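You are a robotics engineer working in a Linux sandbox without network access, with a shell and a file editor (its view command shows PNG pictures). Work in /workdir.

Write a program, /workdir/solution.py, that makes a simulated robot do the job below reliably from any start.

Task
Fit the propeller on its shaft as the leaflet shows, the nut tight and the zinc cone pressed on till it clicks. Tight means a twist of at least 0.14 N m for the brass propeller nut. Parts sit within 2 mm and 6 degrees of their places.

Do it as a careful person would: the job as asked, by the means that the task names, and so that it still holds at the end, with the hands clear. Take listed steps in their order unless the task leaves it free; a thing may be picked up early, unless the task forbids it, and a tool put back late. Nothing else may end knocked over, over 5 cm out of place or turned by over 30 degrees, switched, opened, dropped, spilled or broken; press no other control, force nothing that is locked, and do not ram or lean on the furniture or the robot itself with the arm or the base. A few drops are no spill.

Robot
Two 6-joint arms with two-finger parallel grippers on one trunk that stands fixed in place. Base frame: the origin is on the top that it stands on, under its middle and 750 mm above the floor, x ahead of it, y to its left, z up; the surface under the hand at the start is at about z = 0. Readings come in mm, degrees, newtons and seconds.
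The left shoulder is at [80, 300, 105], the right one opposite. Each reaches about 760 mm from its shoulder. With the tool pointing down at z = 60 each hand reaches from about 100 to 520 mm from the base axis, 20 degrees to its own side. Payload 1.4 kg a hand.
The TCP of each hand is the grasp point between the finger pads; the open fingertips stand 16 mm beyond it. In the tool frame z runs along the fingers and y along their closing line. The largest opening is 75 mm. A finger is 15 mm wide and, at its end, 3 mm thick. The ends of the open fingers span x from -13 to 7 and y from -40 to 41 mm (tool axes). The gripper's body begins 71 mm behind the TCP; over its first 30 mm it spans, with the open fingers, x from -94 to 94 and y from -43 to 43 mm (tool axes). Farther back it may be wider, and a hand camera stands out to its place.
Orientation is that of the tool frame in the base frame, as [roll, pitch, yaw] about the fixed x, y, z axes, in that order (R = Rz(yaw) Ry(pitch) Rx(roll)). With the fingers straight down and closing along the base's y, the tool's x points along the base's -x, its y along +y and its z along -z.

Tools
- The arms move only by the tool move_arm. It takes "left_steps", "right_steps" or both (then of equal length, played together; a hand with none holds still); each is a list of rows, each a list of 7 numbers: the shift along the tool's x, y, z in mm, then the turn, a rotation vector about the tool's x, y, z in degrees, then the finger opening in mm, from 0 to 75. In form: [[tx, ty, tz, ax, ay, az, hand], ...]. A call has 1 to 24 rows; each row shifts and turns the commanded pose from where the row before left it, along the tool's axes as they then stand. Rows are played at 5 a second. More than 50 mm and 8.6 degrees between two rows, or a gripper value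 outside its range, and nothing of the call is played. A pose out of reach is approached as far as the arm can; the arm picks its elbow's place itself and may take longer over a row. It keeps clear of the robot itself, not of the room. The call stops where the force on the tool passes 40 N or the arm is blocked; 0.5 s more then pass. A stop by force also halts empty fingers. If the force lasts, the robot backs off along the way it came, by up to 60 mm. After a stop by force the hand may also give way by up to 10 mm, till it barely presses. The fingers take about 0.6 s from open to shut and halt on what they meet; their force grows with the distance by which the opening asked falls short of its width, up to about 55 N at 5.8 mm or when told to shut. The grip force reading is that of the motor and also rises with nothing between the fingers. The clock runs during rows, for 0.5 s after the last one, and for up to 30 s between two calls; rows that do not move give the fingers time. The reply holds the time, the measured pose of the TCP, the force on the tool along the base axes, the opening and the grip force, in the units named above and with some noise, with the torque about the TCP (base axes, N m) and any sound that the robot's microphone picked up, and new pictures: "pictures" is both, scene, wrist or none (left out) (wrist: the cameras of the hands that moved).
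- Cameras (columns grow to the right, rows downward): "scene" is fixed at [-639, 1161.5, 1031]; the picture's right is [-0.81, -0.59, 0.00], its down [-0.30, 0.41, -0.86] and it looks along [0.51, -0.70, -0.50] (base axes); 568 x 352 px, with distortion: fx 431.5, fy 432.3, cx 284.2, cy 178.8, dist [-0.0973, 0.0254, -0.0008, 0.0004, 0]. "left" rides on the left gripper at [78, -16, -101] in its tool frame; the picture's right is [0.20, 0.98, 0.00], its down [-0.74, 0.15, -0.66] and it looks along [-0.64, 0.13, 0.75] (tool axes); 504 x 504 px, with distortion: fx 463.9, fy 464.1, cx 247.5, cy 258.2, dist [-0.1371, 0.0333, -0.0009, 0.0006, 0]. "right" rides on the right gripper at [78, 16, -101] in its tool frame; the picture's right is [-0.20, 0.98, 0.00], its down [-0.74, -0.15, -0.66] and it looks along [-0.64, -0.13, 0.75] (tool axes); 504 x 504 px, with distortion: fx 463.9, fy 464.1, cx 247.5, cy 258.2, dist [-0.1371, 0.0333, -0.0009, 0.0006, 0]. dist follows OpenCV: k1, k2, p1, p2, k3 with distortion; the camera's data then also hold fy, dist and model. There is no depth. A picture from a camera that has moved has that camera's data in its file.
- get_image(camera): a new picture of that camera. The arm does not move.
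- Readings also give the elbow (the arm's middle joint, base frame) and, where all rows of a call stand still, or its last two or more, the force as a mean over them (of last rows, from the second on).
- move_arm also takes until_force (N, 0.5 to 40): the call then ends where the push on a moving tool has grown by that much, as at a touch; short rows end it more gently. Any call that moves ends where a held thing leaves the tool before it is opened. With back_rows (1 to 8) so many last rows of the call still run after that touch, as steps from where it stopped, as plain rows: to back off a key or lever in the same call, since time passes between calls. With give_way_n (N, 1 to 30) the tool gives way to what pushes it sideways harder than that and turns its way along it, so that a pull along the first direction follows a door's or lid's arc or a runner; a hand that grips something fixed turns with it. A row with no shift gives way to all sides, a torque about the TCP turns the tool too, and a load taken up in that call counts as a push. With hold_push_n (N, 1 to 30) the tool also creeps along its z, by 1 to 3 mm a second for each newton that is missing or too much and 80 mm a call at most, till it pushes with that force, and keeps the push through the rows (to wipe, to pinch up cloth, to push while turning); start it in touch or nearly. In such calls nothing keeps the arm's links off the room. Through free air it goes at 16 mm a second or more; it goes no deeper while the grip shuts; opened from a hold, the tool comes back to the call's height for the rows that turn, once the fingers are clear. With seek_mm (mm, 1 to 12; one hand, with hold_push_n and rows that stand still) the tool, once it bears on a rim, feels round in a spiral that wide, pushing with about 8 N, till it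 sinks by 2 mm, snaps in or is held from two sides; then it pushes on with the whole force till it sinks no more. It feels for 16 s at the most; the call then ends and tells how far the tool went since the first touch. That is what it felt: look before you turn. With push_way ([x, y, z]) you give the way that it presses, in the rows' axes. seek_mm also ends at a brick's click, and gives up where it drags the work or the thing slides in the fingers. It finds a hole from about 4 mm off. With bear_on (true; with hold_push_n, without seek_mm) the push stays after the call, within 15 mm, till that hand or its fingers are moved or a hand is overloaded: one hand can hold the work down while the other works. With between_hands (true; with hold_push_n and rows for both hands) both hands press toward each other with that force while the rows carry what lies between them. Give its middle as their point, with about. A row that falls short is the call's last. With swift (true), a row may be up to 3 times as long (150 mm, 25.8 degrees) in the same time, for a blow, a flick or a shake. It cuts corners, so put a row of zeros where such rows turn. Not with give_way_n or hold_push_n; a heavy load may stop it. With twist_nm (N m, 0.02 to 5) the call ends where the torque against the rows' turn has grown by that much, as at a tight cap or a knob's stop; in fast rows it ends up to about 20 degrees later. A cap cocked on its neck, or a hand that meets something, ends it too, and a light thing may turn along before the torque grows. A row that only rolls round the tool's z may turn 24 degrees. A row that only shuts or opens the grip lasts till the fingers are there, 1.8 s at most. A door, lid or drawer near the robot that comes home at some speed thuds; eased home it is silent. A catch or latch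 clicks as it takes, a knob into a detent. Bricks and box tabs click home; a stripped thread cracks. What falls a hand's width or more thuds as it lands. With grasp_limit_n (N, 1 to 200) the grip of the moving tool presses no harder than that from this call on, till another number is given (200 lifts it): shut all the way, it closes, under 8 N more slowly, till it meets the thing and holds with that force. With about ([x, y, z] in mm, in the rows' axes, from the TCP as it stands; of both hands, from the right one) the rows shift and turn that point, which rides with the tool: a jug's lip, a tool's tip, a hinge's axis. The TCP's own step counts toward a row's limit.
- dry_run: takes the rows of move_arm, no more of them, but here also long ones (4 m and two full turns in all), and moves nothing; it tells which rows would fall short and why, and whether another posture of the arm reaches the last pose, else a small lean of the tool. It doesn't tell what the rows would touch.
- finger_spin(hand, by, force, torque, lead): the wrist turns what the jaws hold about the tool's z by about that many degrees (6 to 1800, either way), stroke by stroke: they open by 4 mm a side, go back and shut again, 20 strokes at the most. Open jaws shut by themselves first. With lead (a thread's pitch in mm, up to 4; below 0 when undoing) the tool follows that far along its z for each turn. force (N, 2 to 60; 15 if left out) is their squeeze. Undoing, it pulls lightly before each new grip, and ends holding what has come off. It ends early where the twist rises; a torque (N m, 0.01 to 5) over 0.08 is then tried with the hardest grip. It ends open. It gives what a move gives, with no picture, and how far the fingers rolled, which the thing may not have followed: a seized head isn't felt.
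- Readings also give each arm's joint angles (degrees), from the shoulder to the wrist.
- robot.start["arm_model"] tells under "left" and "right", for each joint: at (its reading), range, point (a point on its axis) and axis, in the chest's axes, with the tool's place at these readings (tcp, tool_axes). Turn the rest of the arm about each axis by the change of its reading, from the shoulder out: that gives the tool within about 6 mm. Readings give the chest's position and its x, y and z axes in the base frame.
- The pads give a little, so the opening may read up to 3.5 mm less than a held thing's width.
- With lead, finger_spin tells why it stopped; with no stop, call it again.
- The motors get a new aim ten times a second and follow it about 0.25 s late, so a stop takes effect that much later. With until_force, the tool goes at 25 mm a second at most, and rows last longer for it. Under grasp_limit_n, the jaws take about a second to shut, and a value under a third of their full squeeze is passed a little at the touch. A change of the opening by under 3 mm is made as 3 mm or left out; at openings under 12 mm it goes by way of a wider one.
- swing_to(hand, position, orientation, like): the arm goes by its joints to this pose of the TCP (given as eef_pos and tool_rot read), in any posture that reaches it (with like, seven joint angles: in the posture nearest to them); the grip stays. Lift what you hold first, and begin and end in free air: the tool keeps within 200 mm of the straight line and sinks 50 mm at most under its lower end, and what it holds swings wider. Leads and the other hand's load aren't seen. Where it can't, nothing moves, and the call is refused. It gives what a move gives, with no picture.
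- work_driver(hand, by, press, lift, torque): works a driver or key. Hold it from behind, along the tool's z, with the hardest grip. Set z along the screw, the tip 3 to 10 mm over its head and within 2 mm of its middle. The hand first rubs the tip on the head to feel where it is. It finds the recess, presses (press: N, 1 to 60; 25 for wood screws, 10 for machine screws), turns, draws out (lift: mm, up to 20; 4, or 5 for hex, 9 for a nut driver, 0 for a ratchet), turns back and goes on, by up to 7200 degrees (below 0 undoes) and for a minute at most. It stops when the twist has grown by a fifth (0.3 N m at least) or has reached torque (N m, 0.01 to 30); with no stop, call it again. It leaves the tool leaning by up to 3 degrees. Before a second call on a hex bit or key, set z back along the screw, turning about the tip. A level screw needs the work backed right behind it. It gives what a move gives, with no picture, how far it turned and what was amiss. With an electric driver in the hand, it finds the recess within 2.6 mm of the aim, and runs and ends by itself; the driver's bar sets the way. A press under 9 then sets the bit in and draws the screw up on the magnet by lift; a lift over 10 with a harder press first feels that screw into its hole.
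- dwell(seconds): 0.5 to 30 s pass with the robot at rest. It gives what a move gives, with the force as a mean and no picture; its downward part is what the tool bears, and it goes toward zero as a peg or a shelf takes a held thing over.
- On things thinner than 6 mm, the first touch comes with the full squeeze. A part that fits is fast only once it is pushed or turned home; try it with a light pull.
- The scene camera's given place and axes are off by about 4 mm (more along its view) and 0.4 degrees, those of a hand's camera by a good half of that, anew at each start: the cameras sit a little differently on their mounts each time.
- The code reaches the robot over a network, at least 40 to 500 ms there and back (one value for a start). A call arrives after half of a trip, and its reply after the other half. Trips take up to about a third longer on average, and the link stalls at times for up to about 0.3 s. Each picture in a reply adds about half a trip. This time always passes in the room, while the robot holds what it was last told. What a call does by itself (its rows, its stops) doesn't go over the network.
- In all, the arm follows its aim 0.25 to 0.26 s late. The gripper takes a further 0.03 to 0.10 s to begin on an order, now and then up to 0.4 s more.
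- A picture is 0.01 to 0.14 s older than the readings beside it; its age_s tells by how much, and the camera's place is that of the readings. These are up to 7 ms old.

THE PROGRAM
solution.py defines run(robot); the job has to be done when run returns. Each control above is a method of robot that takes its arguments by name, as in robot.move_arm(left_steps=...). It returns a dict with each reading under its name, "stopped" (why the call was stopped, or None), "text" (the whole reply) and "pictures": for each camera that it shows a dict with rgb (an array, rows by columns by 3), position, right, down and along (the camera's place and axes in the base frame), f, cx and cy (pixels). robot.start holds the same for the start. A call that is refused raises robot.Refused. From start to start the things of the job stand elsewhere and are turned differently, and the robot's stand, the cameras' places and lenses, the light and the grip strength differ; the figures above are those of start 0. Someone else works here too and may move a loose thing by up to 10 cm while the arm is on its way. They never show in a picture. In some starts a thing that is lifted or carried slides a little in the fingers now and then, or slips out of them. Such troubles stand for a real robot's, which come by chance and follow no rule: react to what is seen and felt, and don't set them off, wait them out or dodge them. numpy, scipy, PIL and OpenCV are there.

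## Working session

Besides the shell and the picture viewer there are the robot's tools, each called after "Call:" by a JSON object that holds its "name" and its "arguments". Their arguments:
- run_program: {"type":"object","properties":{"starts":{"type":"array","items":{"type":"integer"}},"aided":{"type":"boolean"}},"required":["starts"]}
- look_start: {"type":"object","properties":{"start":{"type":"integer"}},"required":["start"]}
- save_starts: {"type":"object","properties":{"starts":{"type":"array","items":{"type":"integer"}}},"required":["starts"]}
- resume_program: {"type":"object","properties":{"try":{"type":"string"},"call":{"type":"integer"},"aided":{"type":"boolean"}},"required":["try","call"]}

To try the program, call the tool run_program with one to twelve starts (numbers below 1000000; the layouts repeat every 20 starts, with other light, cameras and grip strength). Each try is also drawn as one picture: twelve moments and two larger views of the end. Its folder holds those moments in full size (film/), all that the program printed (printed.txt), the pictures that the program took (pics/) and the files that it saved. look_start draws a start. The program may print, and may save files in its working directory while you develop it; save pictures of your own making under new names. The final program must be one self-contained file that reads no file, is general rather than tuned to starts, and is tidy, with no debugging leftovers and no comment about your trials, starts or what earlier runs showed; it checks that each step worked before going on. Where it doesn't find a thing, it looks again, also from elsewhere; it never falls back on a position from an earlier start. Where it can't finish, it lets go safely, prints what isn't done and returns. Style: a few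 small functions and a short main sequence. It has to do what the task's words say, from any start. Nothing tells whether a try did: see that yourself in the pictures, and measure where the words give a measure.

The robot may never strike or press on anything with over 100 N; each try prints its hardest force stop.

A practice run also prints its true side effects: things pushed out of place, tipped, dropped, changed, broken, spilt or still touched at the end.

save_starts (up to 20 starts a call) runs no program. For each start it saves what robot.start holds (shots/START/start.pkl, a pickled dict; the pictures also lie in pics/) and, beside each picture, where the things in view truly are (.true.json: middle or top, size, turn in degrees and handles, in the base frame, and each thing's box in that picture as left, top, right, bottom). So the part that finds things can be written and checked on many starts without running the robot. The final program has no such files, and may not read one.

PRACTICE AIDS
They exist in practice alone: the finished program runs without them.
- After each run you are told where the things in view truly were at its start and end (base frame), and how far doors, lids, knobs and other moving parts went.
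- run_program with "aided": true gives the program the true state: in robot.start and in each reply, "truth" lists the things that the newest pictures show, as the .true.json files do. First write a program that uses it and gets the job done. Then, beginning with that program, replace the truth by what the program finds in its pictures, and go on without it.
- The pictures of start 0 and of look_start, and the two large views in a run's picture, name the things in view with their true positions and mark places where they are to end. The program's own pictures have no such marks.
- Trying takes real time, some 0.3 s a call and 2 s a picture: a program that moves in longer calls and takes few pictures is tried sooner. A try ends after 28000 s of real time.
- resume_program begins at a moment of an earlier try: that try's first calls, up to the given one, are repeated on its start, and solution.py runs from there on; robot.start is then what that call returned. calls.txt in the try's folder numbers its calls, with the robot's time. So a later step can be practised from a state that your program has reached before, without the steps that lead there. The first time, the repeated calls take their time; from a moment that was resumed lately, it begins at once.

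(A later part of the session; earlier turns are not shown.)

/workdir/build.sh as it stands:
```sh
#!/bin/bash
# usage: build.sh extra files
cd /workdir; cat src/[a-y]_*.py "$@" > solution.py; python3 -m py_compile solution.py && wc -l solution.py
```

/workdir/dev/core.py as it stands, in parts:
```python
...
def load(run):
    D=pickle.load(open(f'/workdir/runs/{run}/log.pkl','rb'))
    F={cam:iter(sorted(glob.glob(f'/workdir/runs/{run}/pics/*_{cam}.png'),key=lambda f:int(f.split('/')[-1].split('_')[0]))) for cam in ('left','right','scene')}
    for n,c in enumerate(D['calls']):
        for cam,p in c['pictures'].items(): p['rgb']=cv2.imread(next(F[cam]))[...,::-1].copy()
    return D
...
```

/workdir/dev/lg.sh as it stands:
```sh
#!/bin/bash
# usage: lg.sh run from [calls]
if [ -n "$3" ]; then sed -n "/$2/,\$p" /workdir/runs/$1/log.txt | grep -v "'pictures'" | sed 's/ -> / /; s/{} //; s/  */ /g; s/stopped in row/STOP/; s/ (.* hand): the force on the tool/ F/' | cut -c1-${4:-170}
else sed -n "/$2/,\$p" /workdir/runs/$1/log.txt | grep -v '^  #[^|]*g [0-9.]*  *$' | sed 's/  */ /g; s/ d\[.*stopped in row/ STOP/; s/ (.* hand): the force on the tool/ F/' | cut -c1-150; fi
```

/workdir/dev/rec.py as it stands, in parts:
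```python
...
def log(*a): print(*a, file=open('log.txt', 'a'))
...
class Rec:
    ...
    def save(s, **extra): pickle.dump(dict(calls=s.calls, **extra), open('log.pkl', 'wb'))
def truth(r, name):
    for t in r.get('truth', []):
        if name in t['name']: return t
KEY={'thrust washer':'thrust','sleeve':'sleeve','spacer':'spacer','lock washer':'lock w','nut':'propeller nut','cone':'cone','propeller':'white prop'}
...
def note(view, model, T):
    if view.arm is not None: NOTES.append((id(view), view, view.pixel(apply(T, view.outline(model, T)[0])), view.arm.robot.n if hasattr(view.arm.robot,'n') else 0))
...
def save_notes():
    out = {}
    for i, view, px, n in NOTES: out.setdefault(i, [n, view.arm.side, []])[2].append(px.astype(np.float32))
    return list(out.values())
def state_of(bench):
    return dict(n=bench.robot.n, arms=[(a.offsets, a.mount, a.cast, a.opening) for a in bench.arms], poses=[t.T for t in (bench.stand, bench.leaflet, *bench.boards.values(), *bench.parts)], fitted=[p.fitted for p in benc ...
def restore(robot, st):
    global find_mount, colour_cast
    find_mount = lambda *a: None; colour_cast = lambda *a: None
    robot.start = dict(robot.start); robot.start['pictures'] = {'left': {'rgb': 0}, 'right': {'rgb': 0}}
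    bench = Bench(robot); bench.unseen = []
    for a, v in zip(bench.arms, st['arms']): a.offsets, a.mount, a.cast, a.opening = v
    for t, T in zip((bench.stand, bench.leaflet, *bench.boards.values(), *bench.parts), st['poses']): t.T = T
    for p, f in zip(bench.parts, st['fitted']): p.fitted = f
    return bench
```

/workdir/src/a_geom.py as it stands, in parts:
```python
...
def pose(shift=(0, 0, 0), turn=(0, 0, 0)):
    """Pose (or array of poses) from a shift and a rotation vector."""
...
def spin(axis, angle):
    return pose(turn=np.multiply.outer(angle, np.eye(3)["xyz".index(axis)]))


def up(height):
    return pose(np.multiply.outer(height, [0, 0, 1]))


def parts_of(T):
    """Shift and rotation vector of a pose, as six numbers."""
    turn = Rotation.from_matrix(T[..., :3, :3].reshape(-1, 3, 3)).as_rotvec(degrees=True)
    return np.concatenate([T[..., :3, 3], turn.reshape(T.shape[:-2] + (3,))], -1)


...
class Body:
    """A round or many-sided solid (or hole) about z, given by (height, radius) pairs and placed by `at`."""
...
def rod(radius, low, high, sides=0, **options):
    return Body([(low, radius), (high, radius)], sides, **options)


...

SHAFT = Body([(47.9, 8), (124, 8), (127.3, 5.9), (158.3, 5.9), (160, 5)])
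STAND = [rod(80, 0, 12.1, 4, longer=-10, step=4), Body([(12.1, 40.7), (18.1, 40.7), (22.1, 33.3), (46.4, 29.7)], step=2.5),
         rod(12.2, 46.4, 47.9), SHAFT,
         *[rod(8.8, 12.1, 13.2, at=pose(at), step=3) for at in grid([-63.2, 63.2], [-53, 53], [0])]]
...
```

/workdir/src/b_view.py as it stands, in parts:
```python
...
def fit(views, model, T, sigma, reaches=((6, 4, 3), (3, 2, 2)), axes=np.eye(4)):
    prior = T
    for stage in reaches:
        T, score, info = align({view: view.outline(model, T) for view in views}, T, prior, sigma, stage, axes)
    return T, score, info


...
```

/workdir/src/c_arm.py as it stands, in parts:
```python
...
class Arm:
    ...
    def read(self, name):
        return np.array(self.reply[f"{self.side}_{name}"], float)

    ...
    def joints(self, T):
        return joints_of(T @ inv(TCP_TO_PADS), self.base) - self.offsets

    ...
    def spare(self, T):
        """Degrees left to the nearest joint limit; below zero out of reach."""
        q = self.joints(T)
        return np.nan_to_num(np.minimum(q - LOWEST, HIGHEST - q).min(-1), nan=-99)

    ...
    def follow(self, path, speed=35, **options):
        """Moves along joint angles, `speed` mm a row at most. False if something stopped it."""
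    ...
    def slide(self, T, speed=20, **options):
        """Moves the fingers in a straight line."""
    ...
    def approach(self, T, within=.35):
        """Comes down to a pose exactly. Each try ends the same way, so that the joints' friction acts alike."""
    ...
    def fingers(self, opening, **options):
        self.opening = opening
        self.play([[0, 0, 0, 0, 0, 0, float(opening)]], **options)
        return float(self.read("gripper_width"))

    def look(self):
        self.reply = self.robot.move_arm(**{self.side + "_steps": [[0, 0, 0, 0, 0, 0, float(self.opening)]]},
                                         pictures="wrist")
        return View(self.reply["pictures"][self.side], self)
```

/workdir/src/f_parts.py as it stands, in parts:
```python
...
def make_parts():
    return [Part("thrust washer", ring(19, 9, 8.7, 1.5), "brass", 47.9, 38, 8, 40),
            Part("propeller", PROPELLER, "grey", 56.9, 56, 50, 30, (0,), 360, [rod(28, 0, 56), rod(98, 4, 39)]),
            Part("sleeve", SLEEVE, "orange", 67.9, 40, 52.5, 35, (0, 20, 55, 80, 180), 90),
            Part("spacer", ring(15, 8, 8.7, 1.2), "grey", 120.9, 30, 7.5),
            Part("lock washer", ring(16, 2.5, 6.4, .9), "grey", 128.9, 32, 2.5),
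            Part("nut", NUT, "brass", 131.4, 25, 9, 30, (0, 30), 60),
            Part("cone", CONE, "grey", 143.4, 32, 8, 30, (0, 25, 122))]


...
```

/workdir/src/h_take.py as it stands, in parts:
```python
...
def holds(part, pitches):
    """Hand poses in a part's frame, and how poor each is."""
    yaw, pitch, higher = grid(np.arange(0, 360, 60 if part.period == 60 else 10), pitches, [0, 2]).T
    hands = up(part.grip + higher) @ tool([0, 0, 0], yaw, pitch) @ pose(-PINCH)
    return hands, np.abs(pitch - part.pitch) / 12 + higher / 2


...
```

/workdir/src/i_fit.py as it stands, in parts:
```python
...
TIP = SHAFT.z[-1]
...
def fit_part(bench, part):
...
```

```bash
cd /workdir && python3 - <<'E'
p='src/a_geom.py'; s=open(p).read()
s=s.replace("Body([(47.9, 8), (124, 8), (127.3, 5.9), (158.3, 5.9), (160, 5)])","Body([(47.6, 8), (124, 8), (126.2, 5.9), (158.6, 5.9), (160, 4.8)])")
s=s.replace("(22.1, 33.3), (46.4, 29.7)]","(21.9, 33.3), (43.4, 28.6)]").replace("rod(12.2, 46.4, 47.9)","rod(12.4, 43.4, 47.6)")
open(p,'w').write(s)
p='src/f_parts.py'; s=open(p).read()
for a,b in (('47.9, 38','50, 38'),('56.9, 56','59, 56'),('67.9, 40','71, 40'),('120.9, 30','124, 30'),('128.9, 32','132, 32'),('131.4, 25','134.5, 25'),('143.4, 32','146.5, 32')): s=s.replace(a,b)
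open(p,'w').write(s)
p='src/h_take.py'; s=open(p).read()
s=s.replace("np.arange(0, 360, 60 if part.period == 60 else 10)","np.arange(30, 390, 60 if part.period == 60 else 10)")
open(p,'w').write(s)
E
cat > dev/mk.py <<'E'
import sys,pickle,base64
D=pickle.load(open(f'/workdir/runs/{sys.argv[1]}/log.pkl','rb')); st=D['states'][int(sys.argv[2])]
open('/workdir/dev/state.py','w').write(f"import base64\nSTATE = pickle.loads(base64.b64decode({base64.b64encode(pickle.dumps(st))!r}))\n")
print('resume at call',st['n'],st['fitted'])
E
sed -i 's/^    bench = Bench(robot); bench.unseen = \[\]$/    bench = Bench(robot); bench.unseen = []; robot.n = st["n"]; robot.calls = robot.calls[:1] + [dict(pictures={})] * st["n"]/' dev/rec.py
cat > dev/x_nut.py <<'E'
def tr(arm, part, hold, seat, what):
    t = truth(arm.reply, KEY[part.name])
    log('  >', what, parts_of(inv(seat) @ arm.pose() @ inv(hold)), 'F', arm.read('contact_force'), 'M', np.round(arm.read('ft_torque') * 100), 'w', arm.read('gripper_width'), '| true', t and (t['centre'], t['yaw'], t['tilt']))
def twist(arm, T, angle, sink, hold, **o):
    s = np.linspace(0, 1, 13)[1:]
    return arm.follow(arm.joints(T @ up(-sink * s) @ spin('z', -angle * s) @ hold), **o)
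def run(robot):
    robot = Rec(robot); states = []
    try:
        bench = restore(robot, STATE); arm = bench.right
        for p in bench.parts:
            if p.fitted: p.T[2, 3] = p.seat
        part = bench.parts[5]
        hold, seat = fit_part(bench, part)
        states.append(dict(state_of(bench), extra=(hold, seat)))
        on_tip = TIP - part.seat
        yaws = np.arange(-120, 121, 10.)
        log('spare', arm.spare(seat @ up(on_tip) @ spin('z', yaws) @ hold))
        arm.approach(up(on_tip + 3) @ seat @ hold); tr(arm, part, hold, seat, 'over')
        arm.slide(up(on_tip - 10) @ seat @ hold, 3, until_force=7); tr(arm, part, hold, seat, 'touch')
        arm.look()
        for k in range(4):
            T = arm.pose() @ inv(hold)
            twist(arm, T, 15, 1, hold); tr(arm, part, hold, seat, 'turn')
        arm.look()
        states.append(dict(state_of(bench), extra=(hold, seat)))
    except Exception:
        import traceback; log(traceback.format_exc())
    finally:
        robot.save(states=states, notes=save_notes())
E
python3 dev/mk.py 012_start2 5; ./build.sh dev/rec.py dev/state.py dev/x_nut.py
```

```text
resume at call 196 [True, True, True, True, True, False, False]
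1185 solution.py
```

Call:
{"name": "resume_program", "arguments": {"try": "012_start2", "call": 196, "aided": true}}

```text
start 2: the program ran to its end; ended at 414 s after 31 calls; force stops 0; side effects: prop lock nut is still touched; picture: runs/013_start2/film.png
truly, at the start (base frame, mm): propeller shaft stand middle [203.0, -18.0, 80.0], turned -112.0 degrees; brass thrust washer middle [284.0, -173.0, 14.0], turned 11.0 degrees; white propeller middle [270.0, 219.0, 37.0], turned -90.0 degrees; orange drive sleeve middle [150.0, -169.0, 36.0], turned 59.0 degrees; steel spacer middle [254.0, -271.0, 13.0], turned 158.0 degrees; dark lock washer middle [232.0, -202.0, 18.0], turned -90.0 degrees; brass propeller nut middle [283.0, -353.0, 15.0], turned -128.0 degrees; zinc nose cone middle [319.0, -278.0, 25.0], turned -48.0 degrees; hardware board middle [262.0, -272.0, 11.0], turned -90.0 degrees; propeller board middle [266.0, 228.0, 11.0], turned -90.0 degrees; propeller leaflet middle [533.0, 62.0, 133.0], turned -92.0 degrees
truly, at the end (base frame, mm): propeller shaft stand middle [203.0, -18.0, 80.0], turned -112.0 degrees; white propeller middle [192.0, -21.0, 87.0], turned -133.0 degrees; orange drive sleeve middle [202.0, -18.0, 98.0], turned 137.0 degrees; steel spacer middle [203.0, -18.0, 128.0], turned -129.0 degrees; dark lock washer middle [203.0, -18.0, 133.0], turned -34.0 degrees; brass propeller nut middle [203.0, -18.0, 159.0], turned -122.0 degrees; propeller board middle [265.0, 228.0, 11.0], turned -90.0 degrees; hardware board middle [262.0, -272.0, 11.0], turned -90.0 degrees; propeller leaflet middle [533.0, 62.0, 133.0], turned -92.0 degrees
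```

```bash
cd /workdir; R=$(ls runs | tail -1); echo $R; dev/lg.sh $R 'track' | cut -c1-200
```

```text
013_start2
 track nut [ 274.1 -359.6 15.8] tilt 1 score 0.72
 track nut [ 274.1 -359.6 15.8] tilt 1 score 0.72
 plan nut cost 1.1 pitch 30 q [-16.2 -26.8 149.3 26.9 -5.7 -9.2]
 track nut [ 274.5 -359. 13.3] tilt 1 score 0.80
 track nut [ 274.4 -358.6 13.4] tilt 1 score 0.79
 at grasp, miss [-0.3 -0.1 -0.4]
 in hand nut [ 0.1 -0.1 0.2 -1.1 0.9 0.4] score 0.77
 in hand nut [ 0.1 -0. -0. 0. 0.1 -0.1] score 0.76
 shaft [ 0.2 -1.7 0.1] score 0.43 sd [2.5 0.9 2.3]
 aim error [ 0.6 -0.7 -0.7 0.2 -0.1 -0.5] true [ 1. 2. 172.] tilt 0 yaw -62.0
 in hand nut [ 0.1 0. -0. 0.1 -0.1 -0. ] score 0.77
 shaft [-0.4 -1. 0.1] score 0.43 sd [2.6 0.9 2.3]
 aim error [-0.4 -0.5 -0.3 0. -0.2 -0. ] true [ 1. 1. 173.] tilt 0 yaw -62.0
spare [-27.7 -22.9 -17.5 -11.4 -5. 1.6 8.1 14.1 19.4 23.8 27. 29.1 30.1 30. 28.8 26.4 22.9 18.3 12.9 6.7 0.2 -6.4 -12.8 -18.7 -24. ]
 > over [-0.3 0.2 28.1 0.1 -0. -0.1] F [0.2 1.1 1.6] M [-6. -2. -2.] w 24.0 | true ([204.0, -17.0, 168.0], -62.0, 0)
 #221 t405.8 r n5 STOP 4 F changed by as much as was asked; the commanded pose now lies on the row's line, as far along as the tool got 
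 > touch [-0.7 0.9 24. 0.2 0.1 -0.1] F [0.5 0.1 1.4] M [ 0. 5. -2.] w 24.0 | true ([203.0, -18.0, 163.0], -62.0, 0)
 > turn [ -0.3 1.6 22.9 0.1 -0. -14.8] F [-1.1 -0.8 -0.6] M [ 2. 5. -1.] w 24.0 | true ([203.0, -18.0, 162.0], -77.0, 0)
 > turn [ 0.5 2. 21.8 0.4 -0.3 -29.7] F [-0.1 0.3 -0.4] M [0. 2. 6.] w 24.0 | true ([203.0, -18.0, 161.0], -92.0, 0)
 > turn [ 0.8 2.4 21.1 0.3 -0.4 -44.7] F [ 0. -2.9 -2.9] M [2. 1. 3.] w 24.2 | true ([203.0, -18.0, 160.0], -107.0, 0)
 > turn [ 1.3 2.3 20.4 0.7 -0.3 -59.9] F [-0.8 -2. -1.8] M [ 3. -3. 2.] w 24.2 | true ([203.0, -18.0, 159.0], -122.0, 1)
```

```bash
cd /workdir && cat > dev/x_nut.py <<'E'
def tr(arm, part, hold, seat, what):
    t = truth(arm.reply, KEY[part.name]); T = arm.pose() @ inv(hold)
    log('  >', what, T[:3, 3] - seat[:3, 3], parts_of(inv(seat) @ T)[3:], 'F', arm.read('contact_force'), 'M', np.round(arm.read('ft_torque') * 100), 'w', arm.read('gripper_width'), '| true', t and (t['centre'], t['yaw'], t['tilt']))
def twist(arm, T, angle, sink, hold, **o):
    s = np.linspace(0, 1, 13)[1:]
    return arm.follow(arm.joints(T @ up(-sink * s) @ spin('z', -angle * s) @ hold), **o)
def run(robot):
    robot = Rec(robot); states = []
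    try:
        bench = restore(robot, STATE); arm = bench.right
        part = bench.parts[5]; hold, seat = STATE['extra']
        tr(arm, part, hold, seat, 'now')
        for k in range(3):
            arm.slide(up(-6) @ arm.pose(), 2, until_force=10); tr(arm, part, hold, seat, 'push')
        arm.slide(up(3) @ arm.pose(), 2, until_force=10); tr(arm, part, hold, seat, 'pull')
        arm.slide(up(-3) @ arm.pose(), 2, until_force=10); tr(arm, part, hold, seat, 'push')
        arm.fingers(41); tr(arm, part, hold, seat, 'open')
        arm.look()
        states.append(dict(state_of(bench), extra=(hold, seat)))
    except Exception:
        import traceback; log(traceback.format_exc())
    finally:
        robot.save(states=states, notes=save_notes())
E
python3 dev/mk.py 013_start2 1; ./build.sh dev/rec.py dev/state.py dev/x_nut.py; tail -3 runs/013_start2/calls.txt
```

```text
resume at call 227 [True, True, True, True, True, False, False]
1178 solution.py
225 411.2 s move_arm
226 412.7 s move_arm
227 413.7 s move_arm
```

Call:
{"name": "resume_program", "arguments": {"try": "013_start2", "call": 227, "aided": true}}

```text
start 2: the program ran to its end; ended at 424 s after 7 calls; force stops 0; side effects: none; picture: runs/014_start2/film.png
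truly, at the start (base frame, mm): propeller shaft stand middle [203.0, -18.0, 80.0], turned -112.0 degrees; brass thrust washer middle [284.0, -173.0, 14.0], turned 11.0 degrees; white propeller middle [270.0, 219.0, 37.0], turned -90.0 degrees; orange drive sleeve middle [150.0, -169.0, 36.0], turned 59.0 degrees; steel spacer middle [254.0, -271.0, 13.0], turned 158.0 degrees; dark lock washer middle [232.0, -202.0, 18.0], turned -90.0 degrees; brass propeller nut middle [283.0, -353.0, 15.0], turned -128.0 degrees; zinc nose cone middle [319.0, -278.0, 25.0], turned -48.0 degrees; hardware board middle [262.0, -272.0, 11.0], turned -90.0 degrees; propeller board middle [266.0, 228.0, 11.0], turned -90.0 degrees; propeller leaflet middle [533.0, 62.0, 133.0], turned -92.0 degrees
truly, at the end (base frame, mm): propeller shaft stand middle [203.0, -18.0, 80.0], turned -112.0 degrees; white propeller middle [192.0, -21.0, 87.0], turned -133.0 degrees; orange drive sleeve middle [202.0, -18.0, 98.0], turned 137.0 degrees; steel spacer middle [203.0, -18.0, 128.0], turned -129.0 degrees; dark lock washer middle [203.0, -18.0, 133.0], turned -34.0 degrees; brass propeller nut middle [203.0, -18.0, 152.0], turned -122.0 degrees; propeller board middle [265.0, 228.0, 11.0], turned -90.0 degrees; hardware board middle [262.0, -272.0, 11.0], turned -90.0 degrees; propeller leaflet middle [533.0, 62.0, 133.0], turned -92.0 degrees
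```

```bash
cd /workdir; R=$(ls runs | tail -1); echo $R; dev/lg.sh $R '>' | cut -c1-200; ls runs/$R/pics
```

```text
014_start2
 > now [-2. 1.7 20.4] [ 0.7 -0.3 -59.9] F [-0.6 -2.8 -1.3] M [4. 1. 0.] w 24.2 | true ([203.0, -18.0, 159.0], -122.0, 1)
 > push [-2.7 1.3 14.6] [ 0.6 0.1 -59.9] F [0.1 0.5 0.5] M [-5. 6. 1.] w 24.2 | true ([203.0, -18.0, 153.0], -122.0, 1)
 #229 t417.3 r n4 STOP 4 F changed by as much as was asked; the commanded pose now lies on the row's line, as far along as the tool got 
 > push [-1.8 1. 13. ] [ 0.4 -0.2 -59.8] F [-0.9 -0.9 -1.2] M [-2. -3. 5.] w 24.2 | true ([203.0, -18.0, 152.0], -122.0, 0)
 #230 t418.7 r n3 STOP 3 F changed by as much as was asked; the commanded pose now lies on the row's line, as far along as the tool got 
 > push [-1.7 1. 13.1] [ 0.4 -0.6 -59.6] F [-1.5 -0.3 0.2] M [-3. -1. 4.] w 24.2 | true ([203.0, -18.0, 152.0], -122.0, 0)
 > pull [-1.5 1.4 14.5] [ 0.5 -0.4 -59.9] F [-0.4 -0.6 -1.6] M [0. 3. 5.] w 24.2 | true ([203.0, -18.0, 153.0], -122.0, 0)
 > push [-1.4 1.2 13. ] [ 0.6 -0.3 -59.9] F [-0.4 1.5 3.8] M [-9. 1. 1.] w 24.2 | true ([203.0, -18.0, 152.0], -122.0, 0)
 > open [-1.1 1.2 13.4] [ 0.2 -0.5 -60. ] F [0.8 0.4 0.8] M [2. 4. 0.] w 41.1 | true ([203.0, -18.0, 152.0], -122.0, 0)
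267_right.json
267_right.png
274_right.json
274_right.png
```

```bash
cd /workdir && cat > dev/x_nut.py <<'E'
def tr(arm, part, hold, seat, what):
    t = truth(arm.reply, KEY[part.name]); T = arm.pose() @ inv(hold)
    log('  >', what, T[:3, 3] - seat[:3, 3], parts_of(inv(seat) @ T)[3:], 'F', arm.read('contact_force'), 'M', np.round(arm.read('ft_torque') * 100), 'w', arm.read('gripper_width'), '| true', t and (t['centre'], t['yaw'], t['tilt']))
def twist(arm, T, angle, sink, hold, **o):
    s = np.linspace(0, 1, 25)[1:]
    return arm.follow(arm.joints(T @ up(-sink * s) @ spin('z', -angle * s) @ hold), **o)
def run(robot):
    robot = Rec(robot); states = []
    try:
        bench = restore(robot, STATE); arm = bench.right
        part = bench.parts[5]; hold, seat = STATE['extra']
        seat = pose([-1, 1, 0]) @ seat
        h = 13
        for k in range(5):
            twist(arm, seat @ up(h) @ spin('z', -60), -120, 0, hold); tr(arm, part, hold, seat, 'back')
            view = arm.look()
            T, s, _ = fit([view], part.model, seat @ up(h), (3, 3, 3, 2, 2, 10)); note(view, part.model, T)
            log('   nut seen', T[:3, 3] - seat[:3, 3], parts_of(inv(seat) @ T)[3:], round(s, 2))
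            arm.fingers(0); tr(arm, part, hold, seat, 'shut')
            twist(arm, seat @ up(h) @ spin('z', 60), 120, 1.5, hold); tr(arm, part, hold, seat, 'turn')
            arm.fingers(41); tr(arm, part, hold, seat, 'open')
            h = T[2, 3] - seat[2, 3] - .5
        states.append(dict(state_of(bench), extra=(hold, seat)))
    except Exception:
        import traceback; log(traceback.format_exc())
    finally:
        robot.save(states=states, notes=save_notes())
E
python3 dev/mk.py 014_start2 0; ./build.sh dev/rec.py dev/state.py dev/x_nut.py
```

```text
resume at call 234 [True, True, True, True, True, False, False]
1182 solution.py
```

Call:
{"name": "resume_program", "arguments": {"try": "014_start2", "call": 234, "aided": true}}

```text
start 2: the program ran to its end; ended at 486 s after 25 calls; force stops 0; side effects: none; picture: runs/015_start2/film.png
truly, at the start (base frame, mm): propeller shaft stand middle [203.0, -18.0, 80.0], turned -112.0 degrees; brass thrust washer middle [284.0, -173.0, 14.0], turned 11.0 degrees; white propeller middle [270.0, 219.0, 37.0], turned -90.0 degrees; orange drive sleeve middle [150.0, -169.0, 36.0], turned 59.0 degrees; steel spacer middle [254.0, -271.0, 13.0], turned 158.0 degrees; dark lock washer middle [232.0, -202.0, 18.0], turned -90.0 degrees; brass propeller nut middle [283.0, -353.0, 15.0], turned -128.0 degrees; zinc nose cone middle [319.0, -278.0, 25.0], turned -48.0 degrees; hardware board middle [262.0, -272.0, 11.0], turned -90.0 degrees; propeller board middle [266.0, 228.0, 11.0], turned -90.0 degrees; propeller leaflet middle [533.0, 62.0, 133.0], turned -92.0 degrees
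truly, at the end (base frame, mm): propeller shaft stand middle [203.0, -18.0, 80.0], turned -112.0 degrees; white propeller middle [192.0, -21.0, 87.0], turned -133.0 degrees; orange drive sleeve middle [202.0, -18.0, 98.0], turned 137.0 degrees; steel spacer middle [203.0, -18.0, 128.0], turned -129.0 degrees; dark lock washer middle [203.0, -18.0, 133.0], turned -34.0 degrees; brass propeller nut middle [203.0, -18.0, 149.0], turned -1.0 degrees; propeller board middle [265.0, 228.0, 11.0], turned -90.0 degrees; hardware board middle [262.0, -272.0, 11.0], turned -90.0 degrees; propeller leaflet middle [533.0, 62.0, 133.0], turned -92.0 degrees
```

```bash
cd /workdir; R=$(ls runs | tail -1); echo $R; dev/lg.sh $R '>' | cut -c1-200; grep -i 'sound\|click' runs/$R/log.txt | head
```

```text
015_start2
 > back [ 1.4 0.4 12.5] [-0.3 0.1 59.5] F [-1.8 -1.9 -1.6] M [-2. 2. -3.] w 41.1 | true ([203.0, -18.0, 152.0], -122.0, 0)
 nut seen [ 1.7 -0.3 13.6] [-2.2 -1.3 0.7] 0.27
 > shut [ 0.9 0.2 12.4] [-0.2 0.1 59.5] F [1. 1.1 0.6] M [ 0. 4. -1.] w 24.0 | true ([203.0, -18.0, 152.0], -123.0, 0)
 > turn [ 1.4 0.6 13.2] [ -0.3 -0.2 -59.2] F [ 2.2 -0.5 -1.3] M [-12. 26. 5.] w 24.0 | true ([203.0, -18.0, 151.0], 119.0, 0)
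 > open [ 1.3 0.3 12.5] [ -0.3 0. -59.6] F [ 0.8 0.3 -0.3] M [ 2. -1. 1.] w 40.9 | true ([203.0, -18.0, 151.0], 119.0, 0)
 > back [-1.4 0.3 12.7] [-0.1 -0.3 59.5] F [-1. 0.1 -0.7] M [1. 2. 2.] w 40.9 | true ([203.0, -18.0, 151.0], 119.0, 0)
 nut seen [ 2. -2.6 14.4] [-1. 0.4 1.1] 0.26
 > shut [ 0.1 1. 12.8] [-0.5 -0.3 59.6] F [ 1.3 1.9 -0.5] M [-3. -1. -1.] w 24.0 | true ([203.0, -18.0, 151.0], 118.0, 0)
 > turn [ 2. 0.5 13.7] [ -0.3 -0.2 -59.7] F [ 2. -1.2 0.3] M [ 6. -8. 5.] w 24.0 | true ([203.0, -18.0, 151.0], -1.0, 0)
 > open [ 0.2 -1.3 13.1] [ -0.5 0.4 -59.5] F [-0.5 -1.2 -0.7] M [-1. -6. 1.] w 40.9 | true ([203.0, -18.0, 151.0], -1.0, 0)
 > back [-1.4 0.1 12.3] [ 0.3 -0.3 59.4] F [-0.7 -2.3 -1.2] M [-2. -3. -5.] w 40.9 | true ([203.0, -18.0, 151.0], -1.0, 0)
 nut seen [ 0.2 -0. 14.4] [ 0.4 -4.1 8.6] 0.18
 > shut [-0.2 1.5 12.7] [-0. -0.5 59.6] F [-1.4 -1. 0.5] M [ 20. -13. -5.] w 24.0 | true ([203.0, -18.0, 151.0], -1.0, 0)
 > turn [ 2.3 0.6 13.8] [ -0.5 -0.6 -59.5] F [ 2.5 0.2 -0.1] M [-30. 12. 0.] w 24.0 | true ([203.0, -18.0, 150.0], -121.0, 0)
 > open [ 0.3 -1.4 13.3] [ -0.3 0.1 -59.6] F [-0.8 -1.1 -0.7] M [ 4. -1. 2.] w 40.9 | true ([203.0, -18.0, 150.0], -121.0, 0)
 > back [-2.7 -0. 13.5] [ 0.5 -0.2 59.4] F [-0.5 -1.9 -1.1] M [ 1. -1. -1.] w 40.9 | true ([203.0, -18.0, 150.0], -121.0, 0)
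 nut seen [ 1. 1.2 12.9] [-1. -0.6 -2.3] 0.17
 > shut [-0.5 1.7 13.7] [-0.2 -0.4 59.5] F [-1.1 -1. 0.2] M [ 4. -11. 0.] w 24.0 | true ([203.0, -18.0, 150.0], -121.0, 0)
 > turn [ 2.6 0.4 14.5] [ -0.5 -0.6 -59.6] F [ 1.9 -0.4 0.7] M [-32. 7. 6.] w 24.0 | true ([203.0, -18.0, 150.0], 119.0, 0)
 > open [-0.6 -2.1 13.1] [ -0.2 0.5 -59.8] F [ 0. 0.8 -0.7] M [-4. -7. 0.] w 40.9 | true ([203.0, -18.0, 150.0], 119.0, 0)
 > back [-1.9 0.6 12.4] [ 0.5 -0.3 59.7] F [-0.5 0. -0.3] M [ 5. 1. -2.] w 40.9 | true ([203.0, -18.0, 150.0], 119.0, 0)
 nut seen [-0.1 1.9 11.2] [-2.1 3. 2.2] 0.2
 > shut [ 0.1 1.5 12.5] [-0.1 -0.3 59.9] F [-0.8 -0.6 -0.4] M [ 5. -3. -2.] w 24.0 | true ([203.0, -18.0, 150.0], 119.0, 0)
 > turn [ 2.3 0.6 12.8] [ -0.6 -0.6 -59.2] F [ 0.5 -1.3 -0.8] M [-3. -1. 5.] w 24.0 | true ([203.0, -18.0, 149.0], -1.0, 0)
 > open [ 0.3 -0.8 12.3] [ -0.2 -0.2 -59.5] F [1.5 1.3 0.2] M [ 2. -4. -1.] w 40.9 | true ([203.0, -18.0, 149.0], -1.0, 0)
```

```bash
cd /workdir && sed -i "s/^    F={cam:iter(.*$/    first=len([c for c in D['calls'] if len(c)==1]); F={cam:iter(sorted(glob.glob(f'\/workdir\/runs\/{run}\/pics\/*_{cam}.png'),key=lambda f:int(f.split('\/')[-1].split('_')[0]))) for cam in ('left','right','scene')}\n    if first: D['calls'][0]['pictures']={}; F={cam:iter(list(F[cam])[-sum(cam in c['pictures'] for c in D['calls']):]) for cam in F}/" dev/core.py && python3 dev/see.py 015_start2 236,246,256 500 100,150,400,450
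```

```text
(no output)
```

View /workdir/pics/m.png

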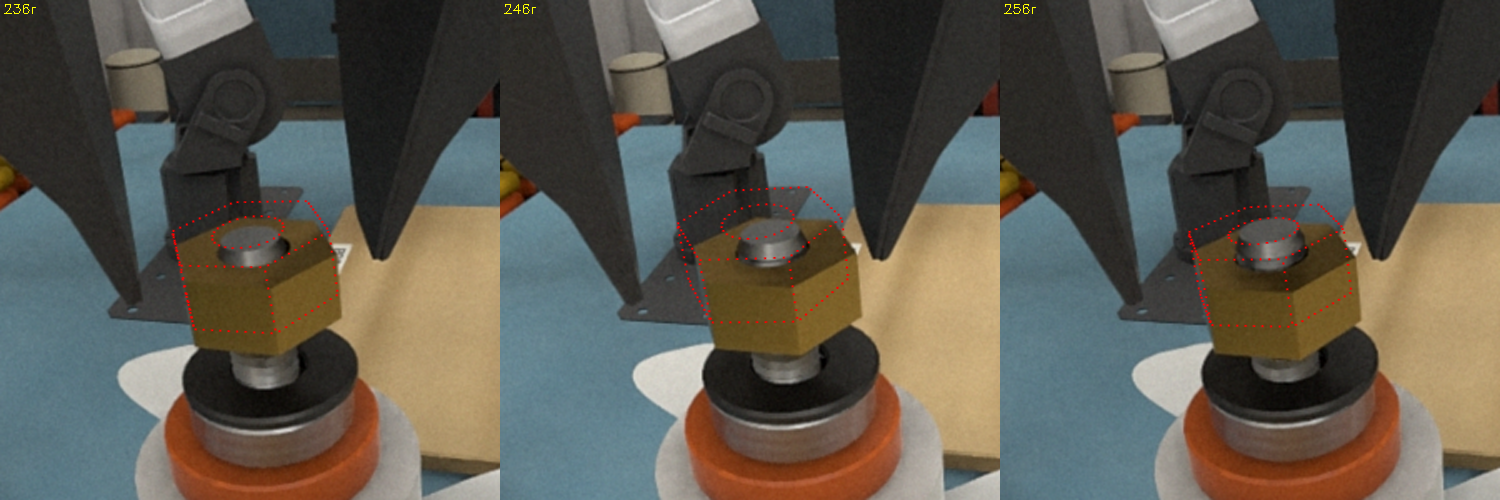

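```bash
cd /workdir && cat > dev/x_nut.py <<'E'
def tr(arm, part, hold, seat, what):
    t = truth(arm.reply, KEY[part.name]); T = arm.pose() @ inv(hold)
    log('  >', what, T[:3, 3] - seat[:3, 3], parts_of(inv(seat) @ T)[3:], 'F', arm.read('contact_force'), 'M', np.round(arm.read('ft_torque') * 100), 'w', arm.read('gripper_width'), '| true', t and (t['centre'][2], t['yaw'], t['tilt']))
def twist(arm, T, angle, sink, hold, **o):
    s = np.linspace(0, 1, 25)[1:]
    return arm.follow(arm.joints(T @ up(-sink * s) @ spin('z', -angle * s) @ hold), **o)
def run(robot):
    robot = Rec(robot); states = []
    try:
        bench = restore(robot, STATE); arm = bench.right
        part = bench.parts[5]; hold, seat = STATE['extra']
        seat = pose([1, 0, 0]) @ seat
        h = 9
        for k in range(20):
            twist(arm, seat @ up(h) @ spin('z', -60), -120, 0, hold)
            arm.fingers(0)
            states.append(dict(state_of(bench), extra=(hold, seat)))
            ok = twist(arm, seat @ up(h) @ spin('z', 60), 120, .6, hold, twist_nm=.25); tr(arm, part, hold, seat, 'turn')
            if not ok: break
            arm.fingers(41)
            h -= .583
        states.append(dict(state_of(bench), extra=(hold, seat)))
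        log(arm.reply['text'][:400])
        for k in range(12):
            twist(arm, arm.pose() @ inv(hold), 2, 0, hold); tr(arm, part, hold, seat, 'more')
        arm.look()
    except Exception:
        import traceback; log(traceback.format_exc())
    finally:
        robot.save(states=states, notes=save_notes())
E
python3 dev/mk.py 015_start2 0; ./build.sh dev/rec.py dev/state.py dev/x_nut.py
```

```text
resume at call 259 [True, True, True, True, True, False, False]
1185 solution.py
```

Call:
{"name": "resume_program", "arguments": {"try": "015_start2", "call": 259, "aided": true}}

```text
start 2: the program ran to its end; ended at 671 s after 72 calls; force stops 0; side effects: prop lock nut is still touched; picture: runs/016_start2/film.png
truly, at the start (base frame, mm): propeller shaft stand middle [203.0, -18.0, 80.0], turned -112.0 degrees; brass thrust washer middle [284.0, -173.0, 14.0], turned 11.0 degrees; white propeller middle [270.0, 219.0, 37.0], turned -90.0 degrees; orange drive sleeve middle [150.0, -169.0, 36.0], turned 59.0 degrees; steel spacer middle [254.0, -271.0, 13.0], turned 158.0 degrees; dark lock washer middle [232.0, -202.0, 18.0], turned -90.0 degrees; brass propeller nut middle [283.0, -353.0, 15.0], turned -128.0 degrees; zinc nose cone middle [319.0, -278.0, 25.0], turned -48.0 degrees; hardware board middle [262.0, -272.0, 11.0], turned -90.0 degrees; propeller board middle [266.0, 228.0, 11.0], turned -90.0 degrees; propeller leaflet middle [533.0, 62.0, 133.0], turned -92.0 degrees
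truly, at the end (base frame, mm): propeller shaft stand middle [203.0, -18.0, 80.0], turned -112.0 degrees; white propeller middle [192.0, -20.0, 87.0], turned -135.0 degrees; orange drive sleeve middle [203.0, -18.0, 97.0], turned 134.0 degrees; steel spacer middle [203.0, -19.0, 128.0], turned -136.0 degrees; dark lock washer middle [203.0, -18.0, 133.0], turned -42.0 degrees; brass propeller nut middle [203.0, -18.0, 140.0], turned -17.0 degrees; zinc nose cone middle [319.0, -278.0, 25.0], turned -48.0 degrees; propeller board middle [265.0, 228.0, 11.0], turned -90.0 degrees; hardware board middle [262.0, -272.0, 11.0], turned -90.0 degrees; propeller leaflet middle [533.0, 62.0, 133.0], turned -92.0 degrees
```

```bash
cd /workdir; R=$(ls runs | tail -1); echo $R; sed -n '/>/,$p' runs/$R/log.txt | grep -v '^  #[^|]*g [0-9.]*  *$' | sed 's/  */ /g; s/ d\[.*stopped/ STOP/' | cut -c1-260
```

```text
016_start2
 > turn [1.5 0.4 8.8] [ -0.1 -0.1 -59.6] F [ 2.5 -2.3 0.3] M [4. 1. 4.] w 24.0 | true (148.0, -121.0, 0)
 > turn [0.7 0.5 9.4] [ 0.2 -0.1 -59.3] F [ 1.8 -0.9 0.4] M [-26. 5. 5.] w 24.0 | true (148.0, 119.0, 0)
 > turn [0.5 0.6 8.4] [ -0.2 -0.2 -59.2] F [1.8 0.6 2.5] M [-5. -3. 4.] w 24.0 | true (147.0, -1.0, 0)
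 > turn [0.2 0.6 7.6] [ -0.1 0. -59.4] F [ 1.5 -1.9 -0.4] M [-2. 0. 5.] w 24.0 | true (147.0, -121.0, 0)
 > turn [0.6 0.4 6.7] [ 0. -0.2 -59.5] F [-0.4 -0.9 0.1] M [-17. -5. 3.] w 24.0 | true (146.0, 119.0, 0)
 > turn [0.4 0.8 6. ] [ -0.2 -0.1 -59.6] F [ 1.3 -1.8 0.3] M [2. 5. 4.] w 24.0 | true (145.0, -1.0, 0)
 > turn [ 2.1 -0.1 6.7] [ -0.5 -0.4 -59.5] F [ 0.1 -1.8 2.9] M [-7. -3. 6.] w 24.0 | true (145.0, -121.0, 0)
 > turn [1. 0.3 5.8] [ -0.1 -0.3 -59.1] F [ 0.5 -0.3 1.7] M [-19. 5. 3.] w 24.0 | true (144.0, 119.0, 0)
 > turn [0.1 0.7 4.7] [ -0. -0.1 -59.3] F [ 1.1 -1.8 -1. ] M [ 5. -5. 7.] w 24.0 | true (144.0, -1.0, 0)
 > turn [0.2 0.7 4.3] [ -0.2 -0.3 -59.1] F [ 0.9 -0.2 1.3] M [-16. 1. 5.] w 24.0 | true (143.0, -121.0, 0)
 > turn [0.4 0.4 3.6] [ 0. -0. -59.4] F [1.9 1.6 3.6] M [-21. 27. 3.] w 24.0 | true (143.0, 119.0, 0)
 > turn [0. 0.6 2.6] [ 0.4 -0.1 -59.1] F [ 2. -1.4 0. ] M [-12. 12. 10.] w 24.0 | true (142.0, -1.0, 0)
 > turn [1.1 0.3 2.5] [ -0.4 -0.4 -59.4] F [0.5 1.7 1.8] M [-32. 2. 3.] w 24.0 | true (141.0, -121.0, 0)
 > turn [0.7 0.5 1.1] [ -0.1 -0.2 -59.2] F [ 0.9 -0.6 -0.8] M [-19. -10. 4.] w 24.0 | true (141.0, 119.0, 0)
 #318 t657.3 r n18 STOP in row 18 (right hand): the torque grew by the amount asked; the commanded pose is now the measured one 
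 > turn [1.6 0.1 1.6] [ -0.4 0. -53.7] F [-0.2 0.8 0.7] M [-2. -4. -8.] w 24.0 | true (140.0, 5.0, 0)
t: 657.3
left_eef_pos: [217.4, 361.2, 174.1]
left_tool_rot: [179.3, 2.7, -157.6]
left_contact_force: [0.1, -0.5, 0.4]
left_ft_torque: [0.02, 0.01, -0.01]
left_gripper_width: 75.0
left_grip_force: 0.0
left_joint angles: [-20.9, -14.2, 0.0, 105.3, 86.2, 90.8, 1.5]
left_elbow: [18.0, 283.8, 361.0]
right_eef_pos: [201.4, -17.4, 156.9]
right_tool_rot: [179.0, 30.0, -174.7]
right_contact_force: [-0.2, 0
 > more [0.5 0.7 1.6] [ -0.5 0.1 -54.3] F [ 0.5 -3. 0.7] M [14. 3. 11.] w 24.0 | true (140.0, 4.0, 0)
 > more [0.4 0.7 1.5] [ -0.4 0.3 -55.9] F [ 0.6 -2.3 -0.4] M [ 8. -3. 16.] w 24.0 | true (140.0, 2.0, 0)
 > more [1.9 0.1 1.6] [ -0.4 0.4 -57.9] F [ 0.1 -2. 0.8] M [-18. -12. 15.] w 24.0 | true (140.0, 1.0, 0)
 > more [0.7 0.5 1.4] [ -0.7 0.3 -59.9] F [ 1.1 -1.2 -0.9] M [-12. 26. 17.] w 24.0 | true (140.0, -1.0, 0)
 > more [1.2 0.2 1.4] [ -0.6 0.4 -61.9] F [ 1.1 -1.3 -0.3] M [-18. 4. 18.] w 24.0 | true (140.0, -3.0, 0)
 > more [0.8 0.3 1.3] [ -0.5 0.6 -64.1] F [ 1.1 -0.8 -0.4] M [ 8. 1. 20.] w 24.0 | true (140.0, -6.0, 0)
 > more [0.6 0.4 1.4] [ -0.7 0.5 -65.7] F [ 1.1 -2.5 0.4] M [-12. 25. 20.] w 24.0 | true (140.0, -7.0, 0)
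 > more [1.1 0.1 1.5] [ -0.6 0.5 -67.5] F [0.8 1.7 1.4] M [-20. 6. 29.] w 24.0 | true (140.0, -9.0, 0)
 > more [ 1.7 -0.5 1.5] [ -0.6 0.6 -69.6] F [ 0.6 -3.5 -0.4] M [ 32. -17. 37.] w 24.0 | true (140.0, -11.0, 0)
 > more [ 1.1 -0.1 1.4] [ -0.5 0.4 -71.4] F [ 0.3 -1.3 0. ] M [-29. 13. 26.] w 24.0 | true (140.0, -13.0, 0)
 > more [ 1.3 -0.2 1.6] [ -0.7 0.3 -73.6] F [ 2. 0.8 -0.2] M [-20. 21. 8.] w 24.0 | true (140.0, -15.0, 0)
 > more [ 1.4 -0.4 1.4] [ -0.7 0.5 -75.3] F [ 0. -1.5 0.1] M [-11. 8. 26.] w 24.0 | true (140.0, -16.0, 0)
```

```bash
cd /workdir && cat > dev/x_nut.py <<'E'
def tr(arm, part, hold, seat, what):
    t = truth(arm.reply, KEY[part.name]); T = arm.pose() @ inv(hold); l = truth(arm.reply, 'lock w'); p = truth(arm.reply, 'white prop')
    log('  >', what, parts_of(inv(seat) @ T)[5].round(1), 'F', arm.read('contact_force'), 'M', np.round(arm.read('ft_torque') * 100), 'w', arm.read('gripper_width'), '| true', t and (t['centre'][2], t['yaw']), l and l['yaw'], p and p['yaw'], [l for l in arm.reply['text'].split('\n') if not l.startswith(('left', 'right', 'chest', 't:', 'truth'))])
def twist(arm, T, angle, sink, hold, **o):
    s = np.linspace(0, 1, 25)[1:]
    return arm.follow(arm.joints(T @ up(-sink * s) @ spin('z', -angle * s) @ hold), **o)
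def run(robot):
    robot = Rec(robot); states = []
    try:
        bench = restore(robot, STATE); arm = bench.right
        part = bench.parts[5]; hold, seat = STATE['extra']
        arm.opening = 0
        for k in range(2):
            arm.fingers(41); T = arm.pose() @ inv(hold); a = parts_of(inv(seat) @ T)[5]
            twist(arm, seat @ up(1) @ spin('z', a), -120, 0, hold)
            arm.fingers(0); tr(arm, part, hold, seat, 'shut')
            for j in range(12):
                twist(arm, seat @ up(1) @ spin('z', a + 120 - 10 * j), 10, 0, hold); tr(arm, part, hold, seat, 'more')
        arm.fingers(41); arm.look()
    except Exception:
        import traceback; log(traceback.format_exc())
    finally:
        robot.save(states=states, notes=save_notes())
E
python3 dev/mk.py 016_start2 -1; ./build.sh dev/rec.py dev/state.py dev/x_nut.py
```

```text
resume at call 318 [True, True, True, True, True, False, False]
1178 solution.py
```

Call:
{"name": "resume_program", "arguments": {"try": "016_start2", "call": 331, "aided": true}}

```text
start 2: the program ran to its end; ended at 719 s after 32 calls; force stops 0; side effects: prop lock nut is still touched; picture: runs/017_start2/film.png
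truly, at the start (base frame, mm): propeller shaft stand middle [203.0, -18.0, 80.0], turned -112.0 degrees; brass thrust washer middle [284.0, -173.0, 14.0], turned 11.0 degrees; white propeller middle [270.0, 219.0, 37.0], turned -90.0 degrees; orange drive sleeve middle [150.0, -169.0, 36.0], turned 59.0 degrees; steel spacer middle [254.0, -271.0, 13.0], turned 158.0 degrees; dark lock washer middle [232.0, -202.0, 18.0], turned -90.0 degrees; brass propeller nut middle [283.0, -353.0, 15.0], turned -128.0 degrees; zinc nose cone middle [319.0, -278.0, 25.0], turned -48.0 degrees; hardware board middle [262.0, -272.0, 11.0], turned -90.0 degrees; propeller board middle [266.0, 228.0, 11.0], turned -90.0 degrees; propeller leaflet middle [533.0, 62.0, 133.0], turned -92.0 degrees
truly, at the end (base frame, mm): propeller shaft stand middle [201.0, -28.0, 80.0], turned -121.0 degrees; white propeller middle [190.0, -27.0, 87.0], turned -148.0 degrees; orange drive sleeve middle [200.0, -28.0, 97.0], turned 119.0 degrees; steel spacer middle [201.0, -28.0, 128.0], turned -155.0 degrees; dark lock washer middle [201.0, -28.0, 133.0], turned -62.0 degrees; brass propeller nut middle [201.0, -28.0, 140.0], turned -90.0 degrees; zinc nose cone middle [319.0, -278.0, 25.0], turned -48.0 degrees; propeller board middle [265.0, 228.0, 11.0], turned -90.0 degrees; hardware board middle [262.0, -272.0, 11.0], turned -90.0 degrees; propeller leaflet middle [533.0, 62.0, 133.0], turned -92.0 degrees
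```

```bash
cd /workdir; R=$(ls runs | tail -1); echo $R; sed -n '/>/,$p' runs/$R/log.txt | grep -v '^  #[^|]*g [0-9.]*  *$' | sed 's/  */ /g; s/ d\[.*stopped/ STOP/' | cut -c1-200
```

```text
017_start2
 > shut 42.9 F [-1.6 -0.2 -0.7] M [-7. -3. 8.] w 24.2 | true (140.0, -17.0) -42.0 -135.0 []
 > more 35.2 F [2.6 1.7 2.2] M [-26. 6. 31.] w 24.2 | true (140.0, -24.0) -43.0 -135.0 []
 > more 24.8 F [ 1.4 -0.8 1.2] M [ 15. -19. 39.] w 24.2 | true (140.0, -35.0) -44.0 -136.0 []
 > more 13.9 F [0.7 0.3 0.2] M [ 2. -24. 51.] w 24.2 | true (140.0, -45.0) -45.0 -136.0 []
 > more 3.8 F [ 2.6 -1.7 0.3] M [27. 6. 78.] w 24.2 | true (140.0, -55.0) -47.0 -137.0 []
 > more -5.9 F [1.4 0.6 0.7] M [-11. 5. 92.] w 24.2 | true (140.0, -64.0) -49.0 -137.0 []
 > more -16.2 F [ 2.9 1.3 -0.5] M [-27. 8. 89.] w 24.6 | true (140.0, -72.0) -51.0 -138.0 []
 > more -27.7 F [ 1.5 -1.9 0.5] M [-18. 4. 64.] w 26.0 | true (140.0, -74.0) -52.0 -139.0 []
 > more -38.4 F [2.5 0.2 0.7] M [ -6. -11. 47.] w 26.4 | true (140.0, -75.0) -53.0 -139.0 []
 #330 t689.3 r n2 STOP in row 2 (right hand): the held thing left the tool; the commanded pose is now the measured one 
 > more -50.0 F [-0.4 0. 1.1] M [ 2. -2. -3.] w 0.0 | true (140.0, -75.0) -53.0 -140.0 ['stopped in row 2 (right hand): the held thing left the tool; the commanded pose is now the measured one']
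 > more -56.8 F [ 5.7 -2.4 4.6] M [6. 4. 5.] w 0.0 | true (140.0, -75.0) -53.0 -140.0 []
 > more -66.9 F [ 9.3 -2.2 10.7] M [4. 7. 7.] w 0.0 | true (140.0, -75.0) -53.0 -140.0 []
 > more -76.0 F [11.1 -2. 18.1] M [ 9. 13. 9.] w 0.0 | true (140.0, -75.0) -53.0 -140.0 []
 > shut 44.9 F [ 9.5 -2.7 15.4] M [ 6. -53. 2.] w 24.2 | true (140.0, -75.0) -53.0 -140.0 []
 > more 37.0 F [13.1 1.2 2.3] M [16. 6. 87.] w 24.2 | true (140.0, -82.0) -54.0 -140.0 []
 > more 23.4 F [11.5 4.1 -5.5] M [ 9. 20. 97.] w 25.7 | true (140.0, -86.0) -59.0 -145.0 []
 > more 11.9 F [10.9 5.2 -7.2] M [ 6. 10. 70.] w 26.4 | true (140.0, -90.0) -63.0 -148.0 []
 #340 t706.1 r n2 STOP in row 2 (right hand): the held thing left the tool; the commanded pose is now the measured one 
 > more -0.4 F [ 0.7 -0.3 -0.4] M [ 5. -5. 2.] w 0.0 | true (140.0, -90.0) -62.0 -148.0 ['stopped in row 2 (right hand): the held thing left the tool; the commanded pose is now the measured one']
 > more -6.5 F [1.2 0. 3.1] M [-4. 4. 2.] w 0.0 | true (140.0, -90.0) -62.0 -148.0 []
 > more -17.0 F [1.8 2.2 8.2] M [-12. 4. 7.] w 0.0 | true (140.0, -90.0) -62.0 -148.0 []
 > more -27.2 F [2.9 1.4 9.3] M [-8. 1. 8.] w 0.0 | true (140.0, -90.0) -62.0 -148.0 []
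 > more -37.7 F [4.7 1.8 8. ] M [-4. 11. 7.] w 0.0 | true (140.0, -90.0) -62.0 -148.0 []
 > more -47.1 F [ 5.9 3.1 11.5] M [ 0. -2. 5.] w 0.0 | true (140.0, -90.0) -62.0 -148.0 []
 > more -57.1 F [ 6.7 2.6 11.3] M [ 3. -1. 3.] w 0.0 | true (140.0, -90.0) -62.0 -148.0 []
 > more -67.0 F [ 7.3 4.1 12.9] M [ 1. -3. 0.] w 0.0 | true (140.0, -90.0) -62.0 -148.0 []
 > more -73.9 F [ 6.8 4.5 15.8] M [ 1. -9. 3.] w 0.0 | true (140.0, -90.0) -62.0 -148.0 []
```

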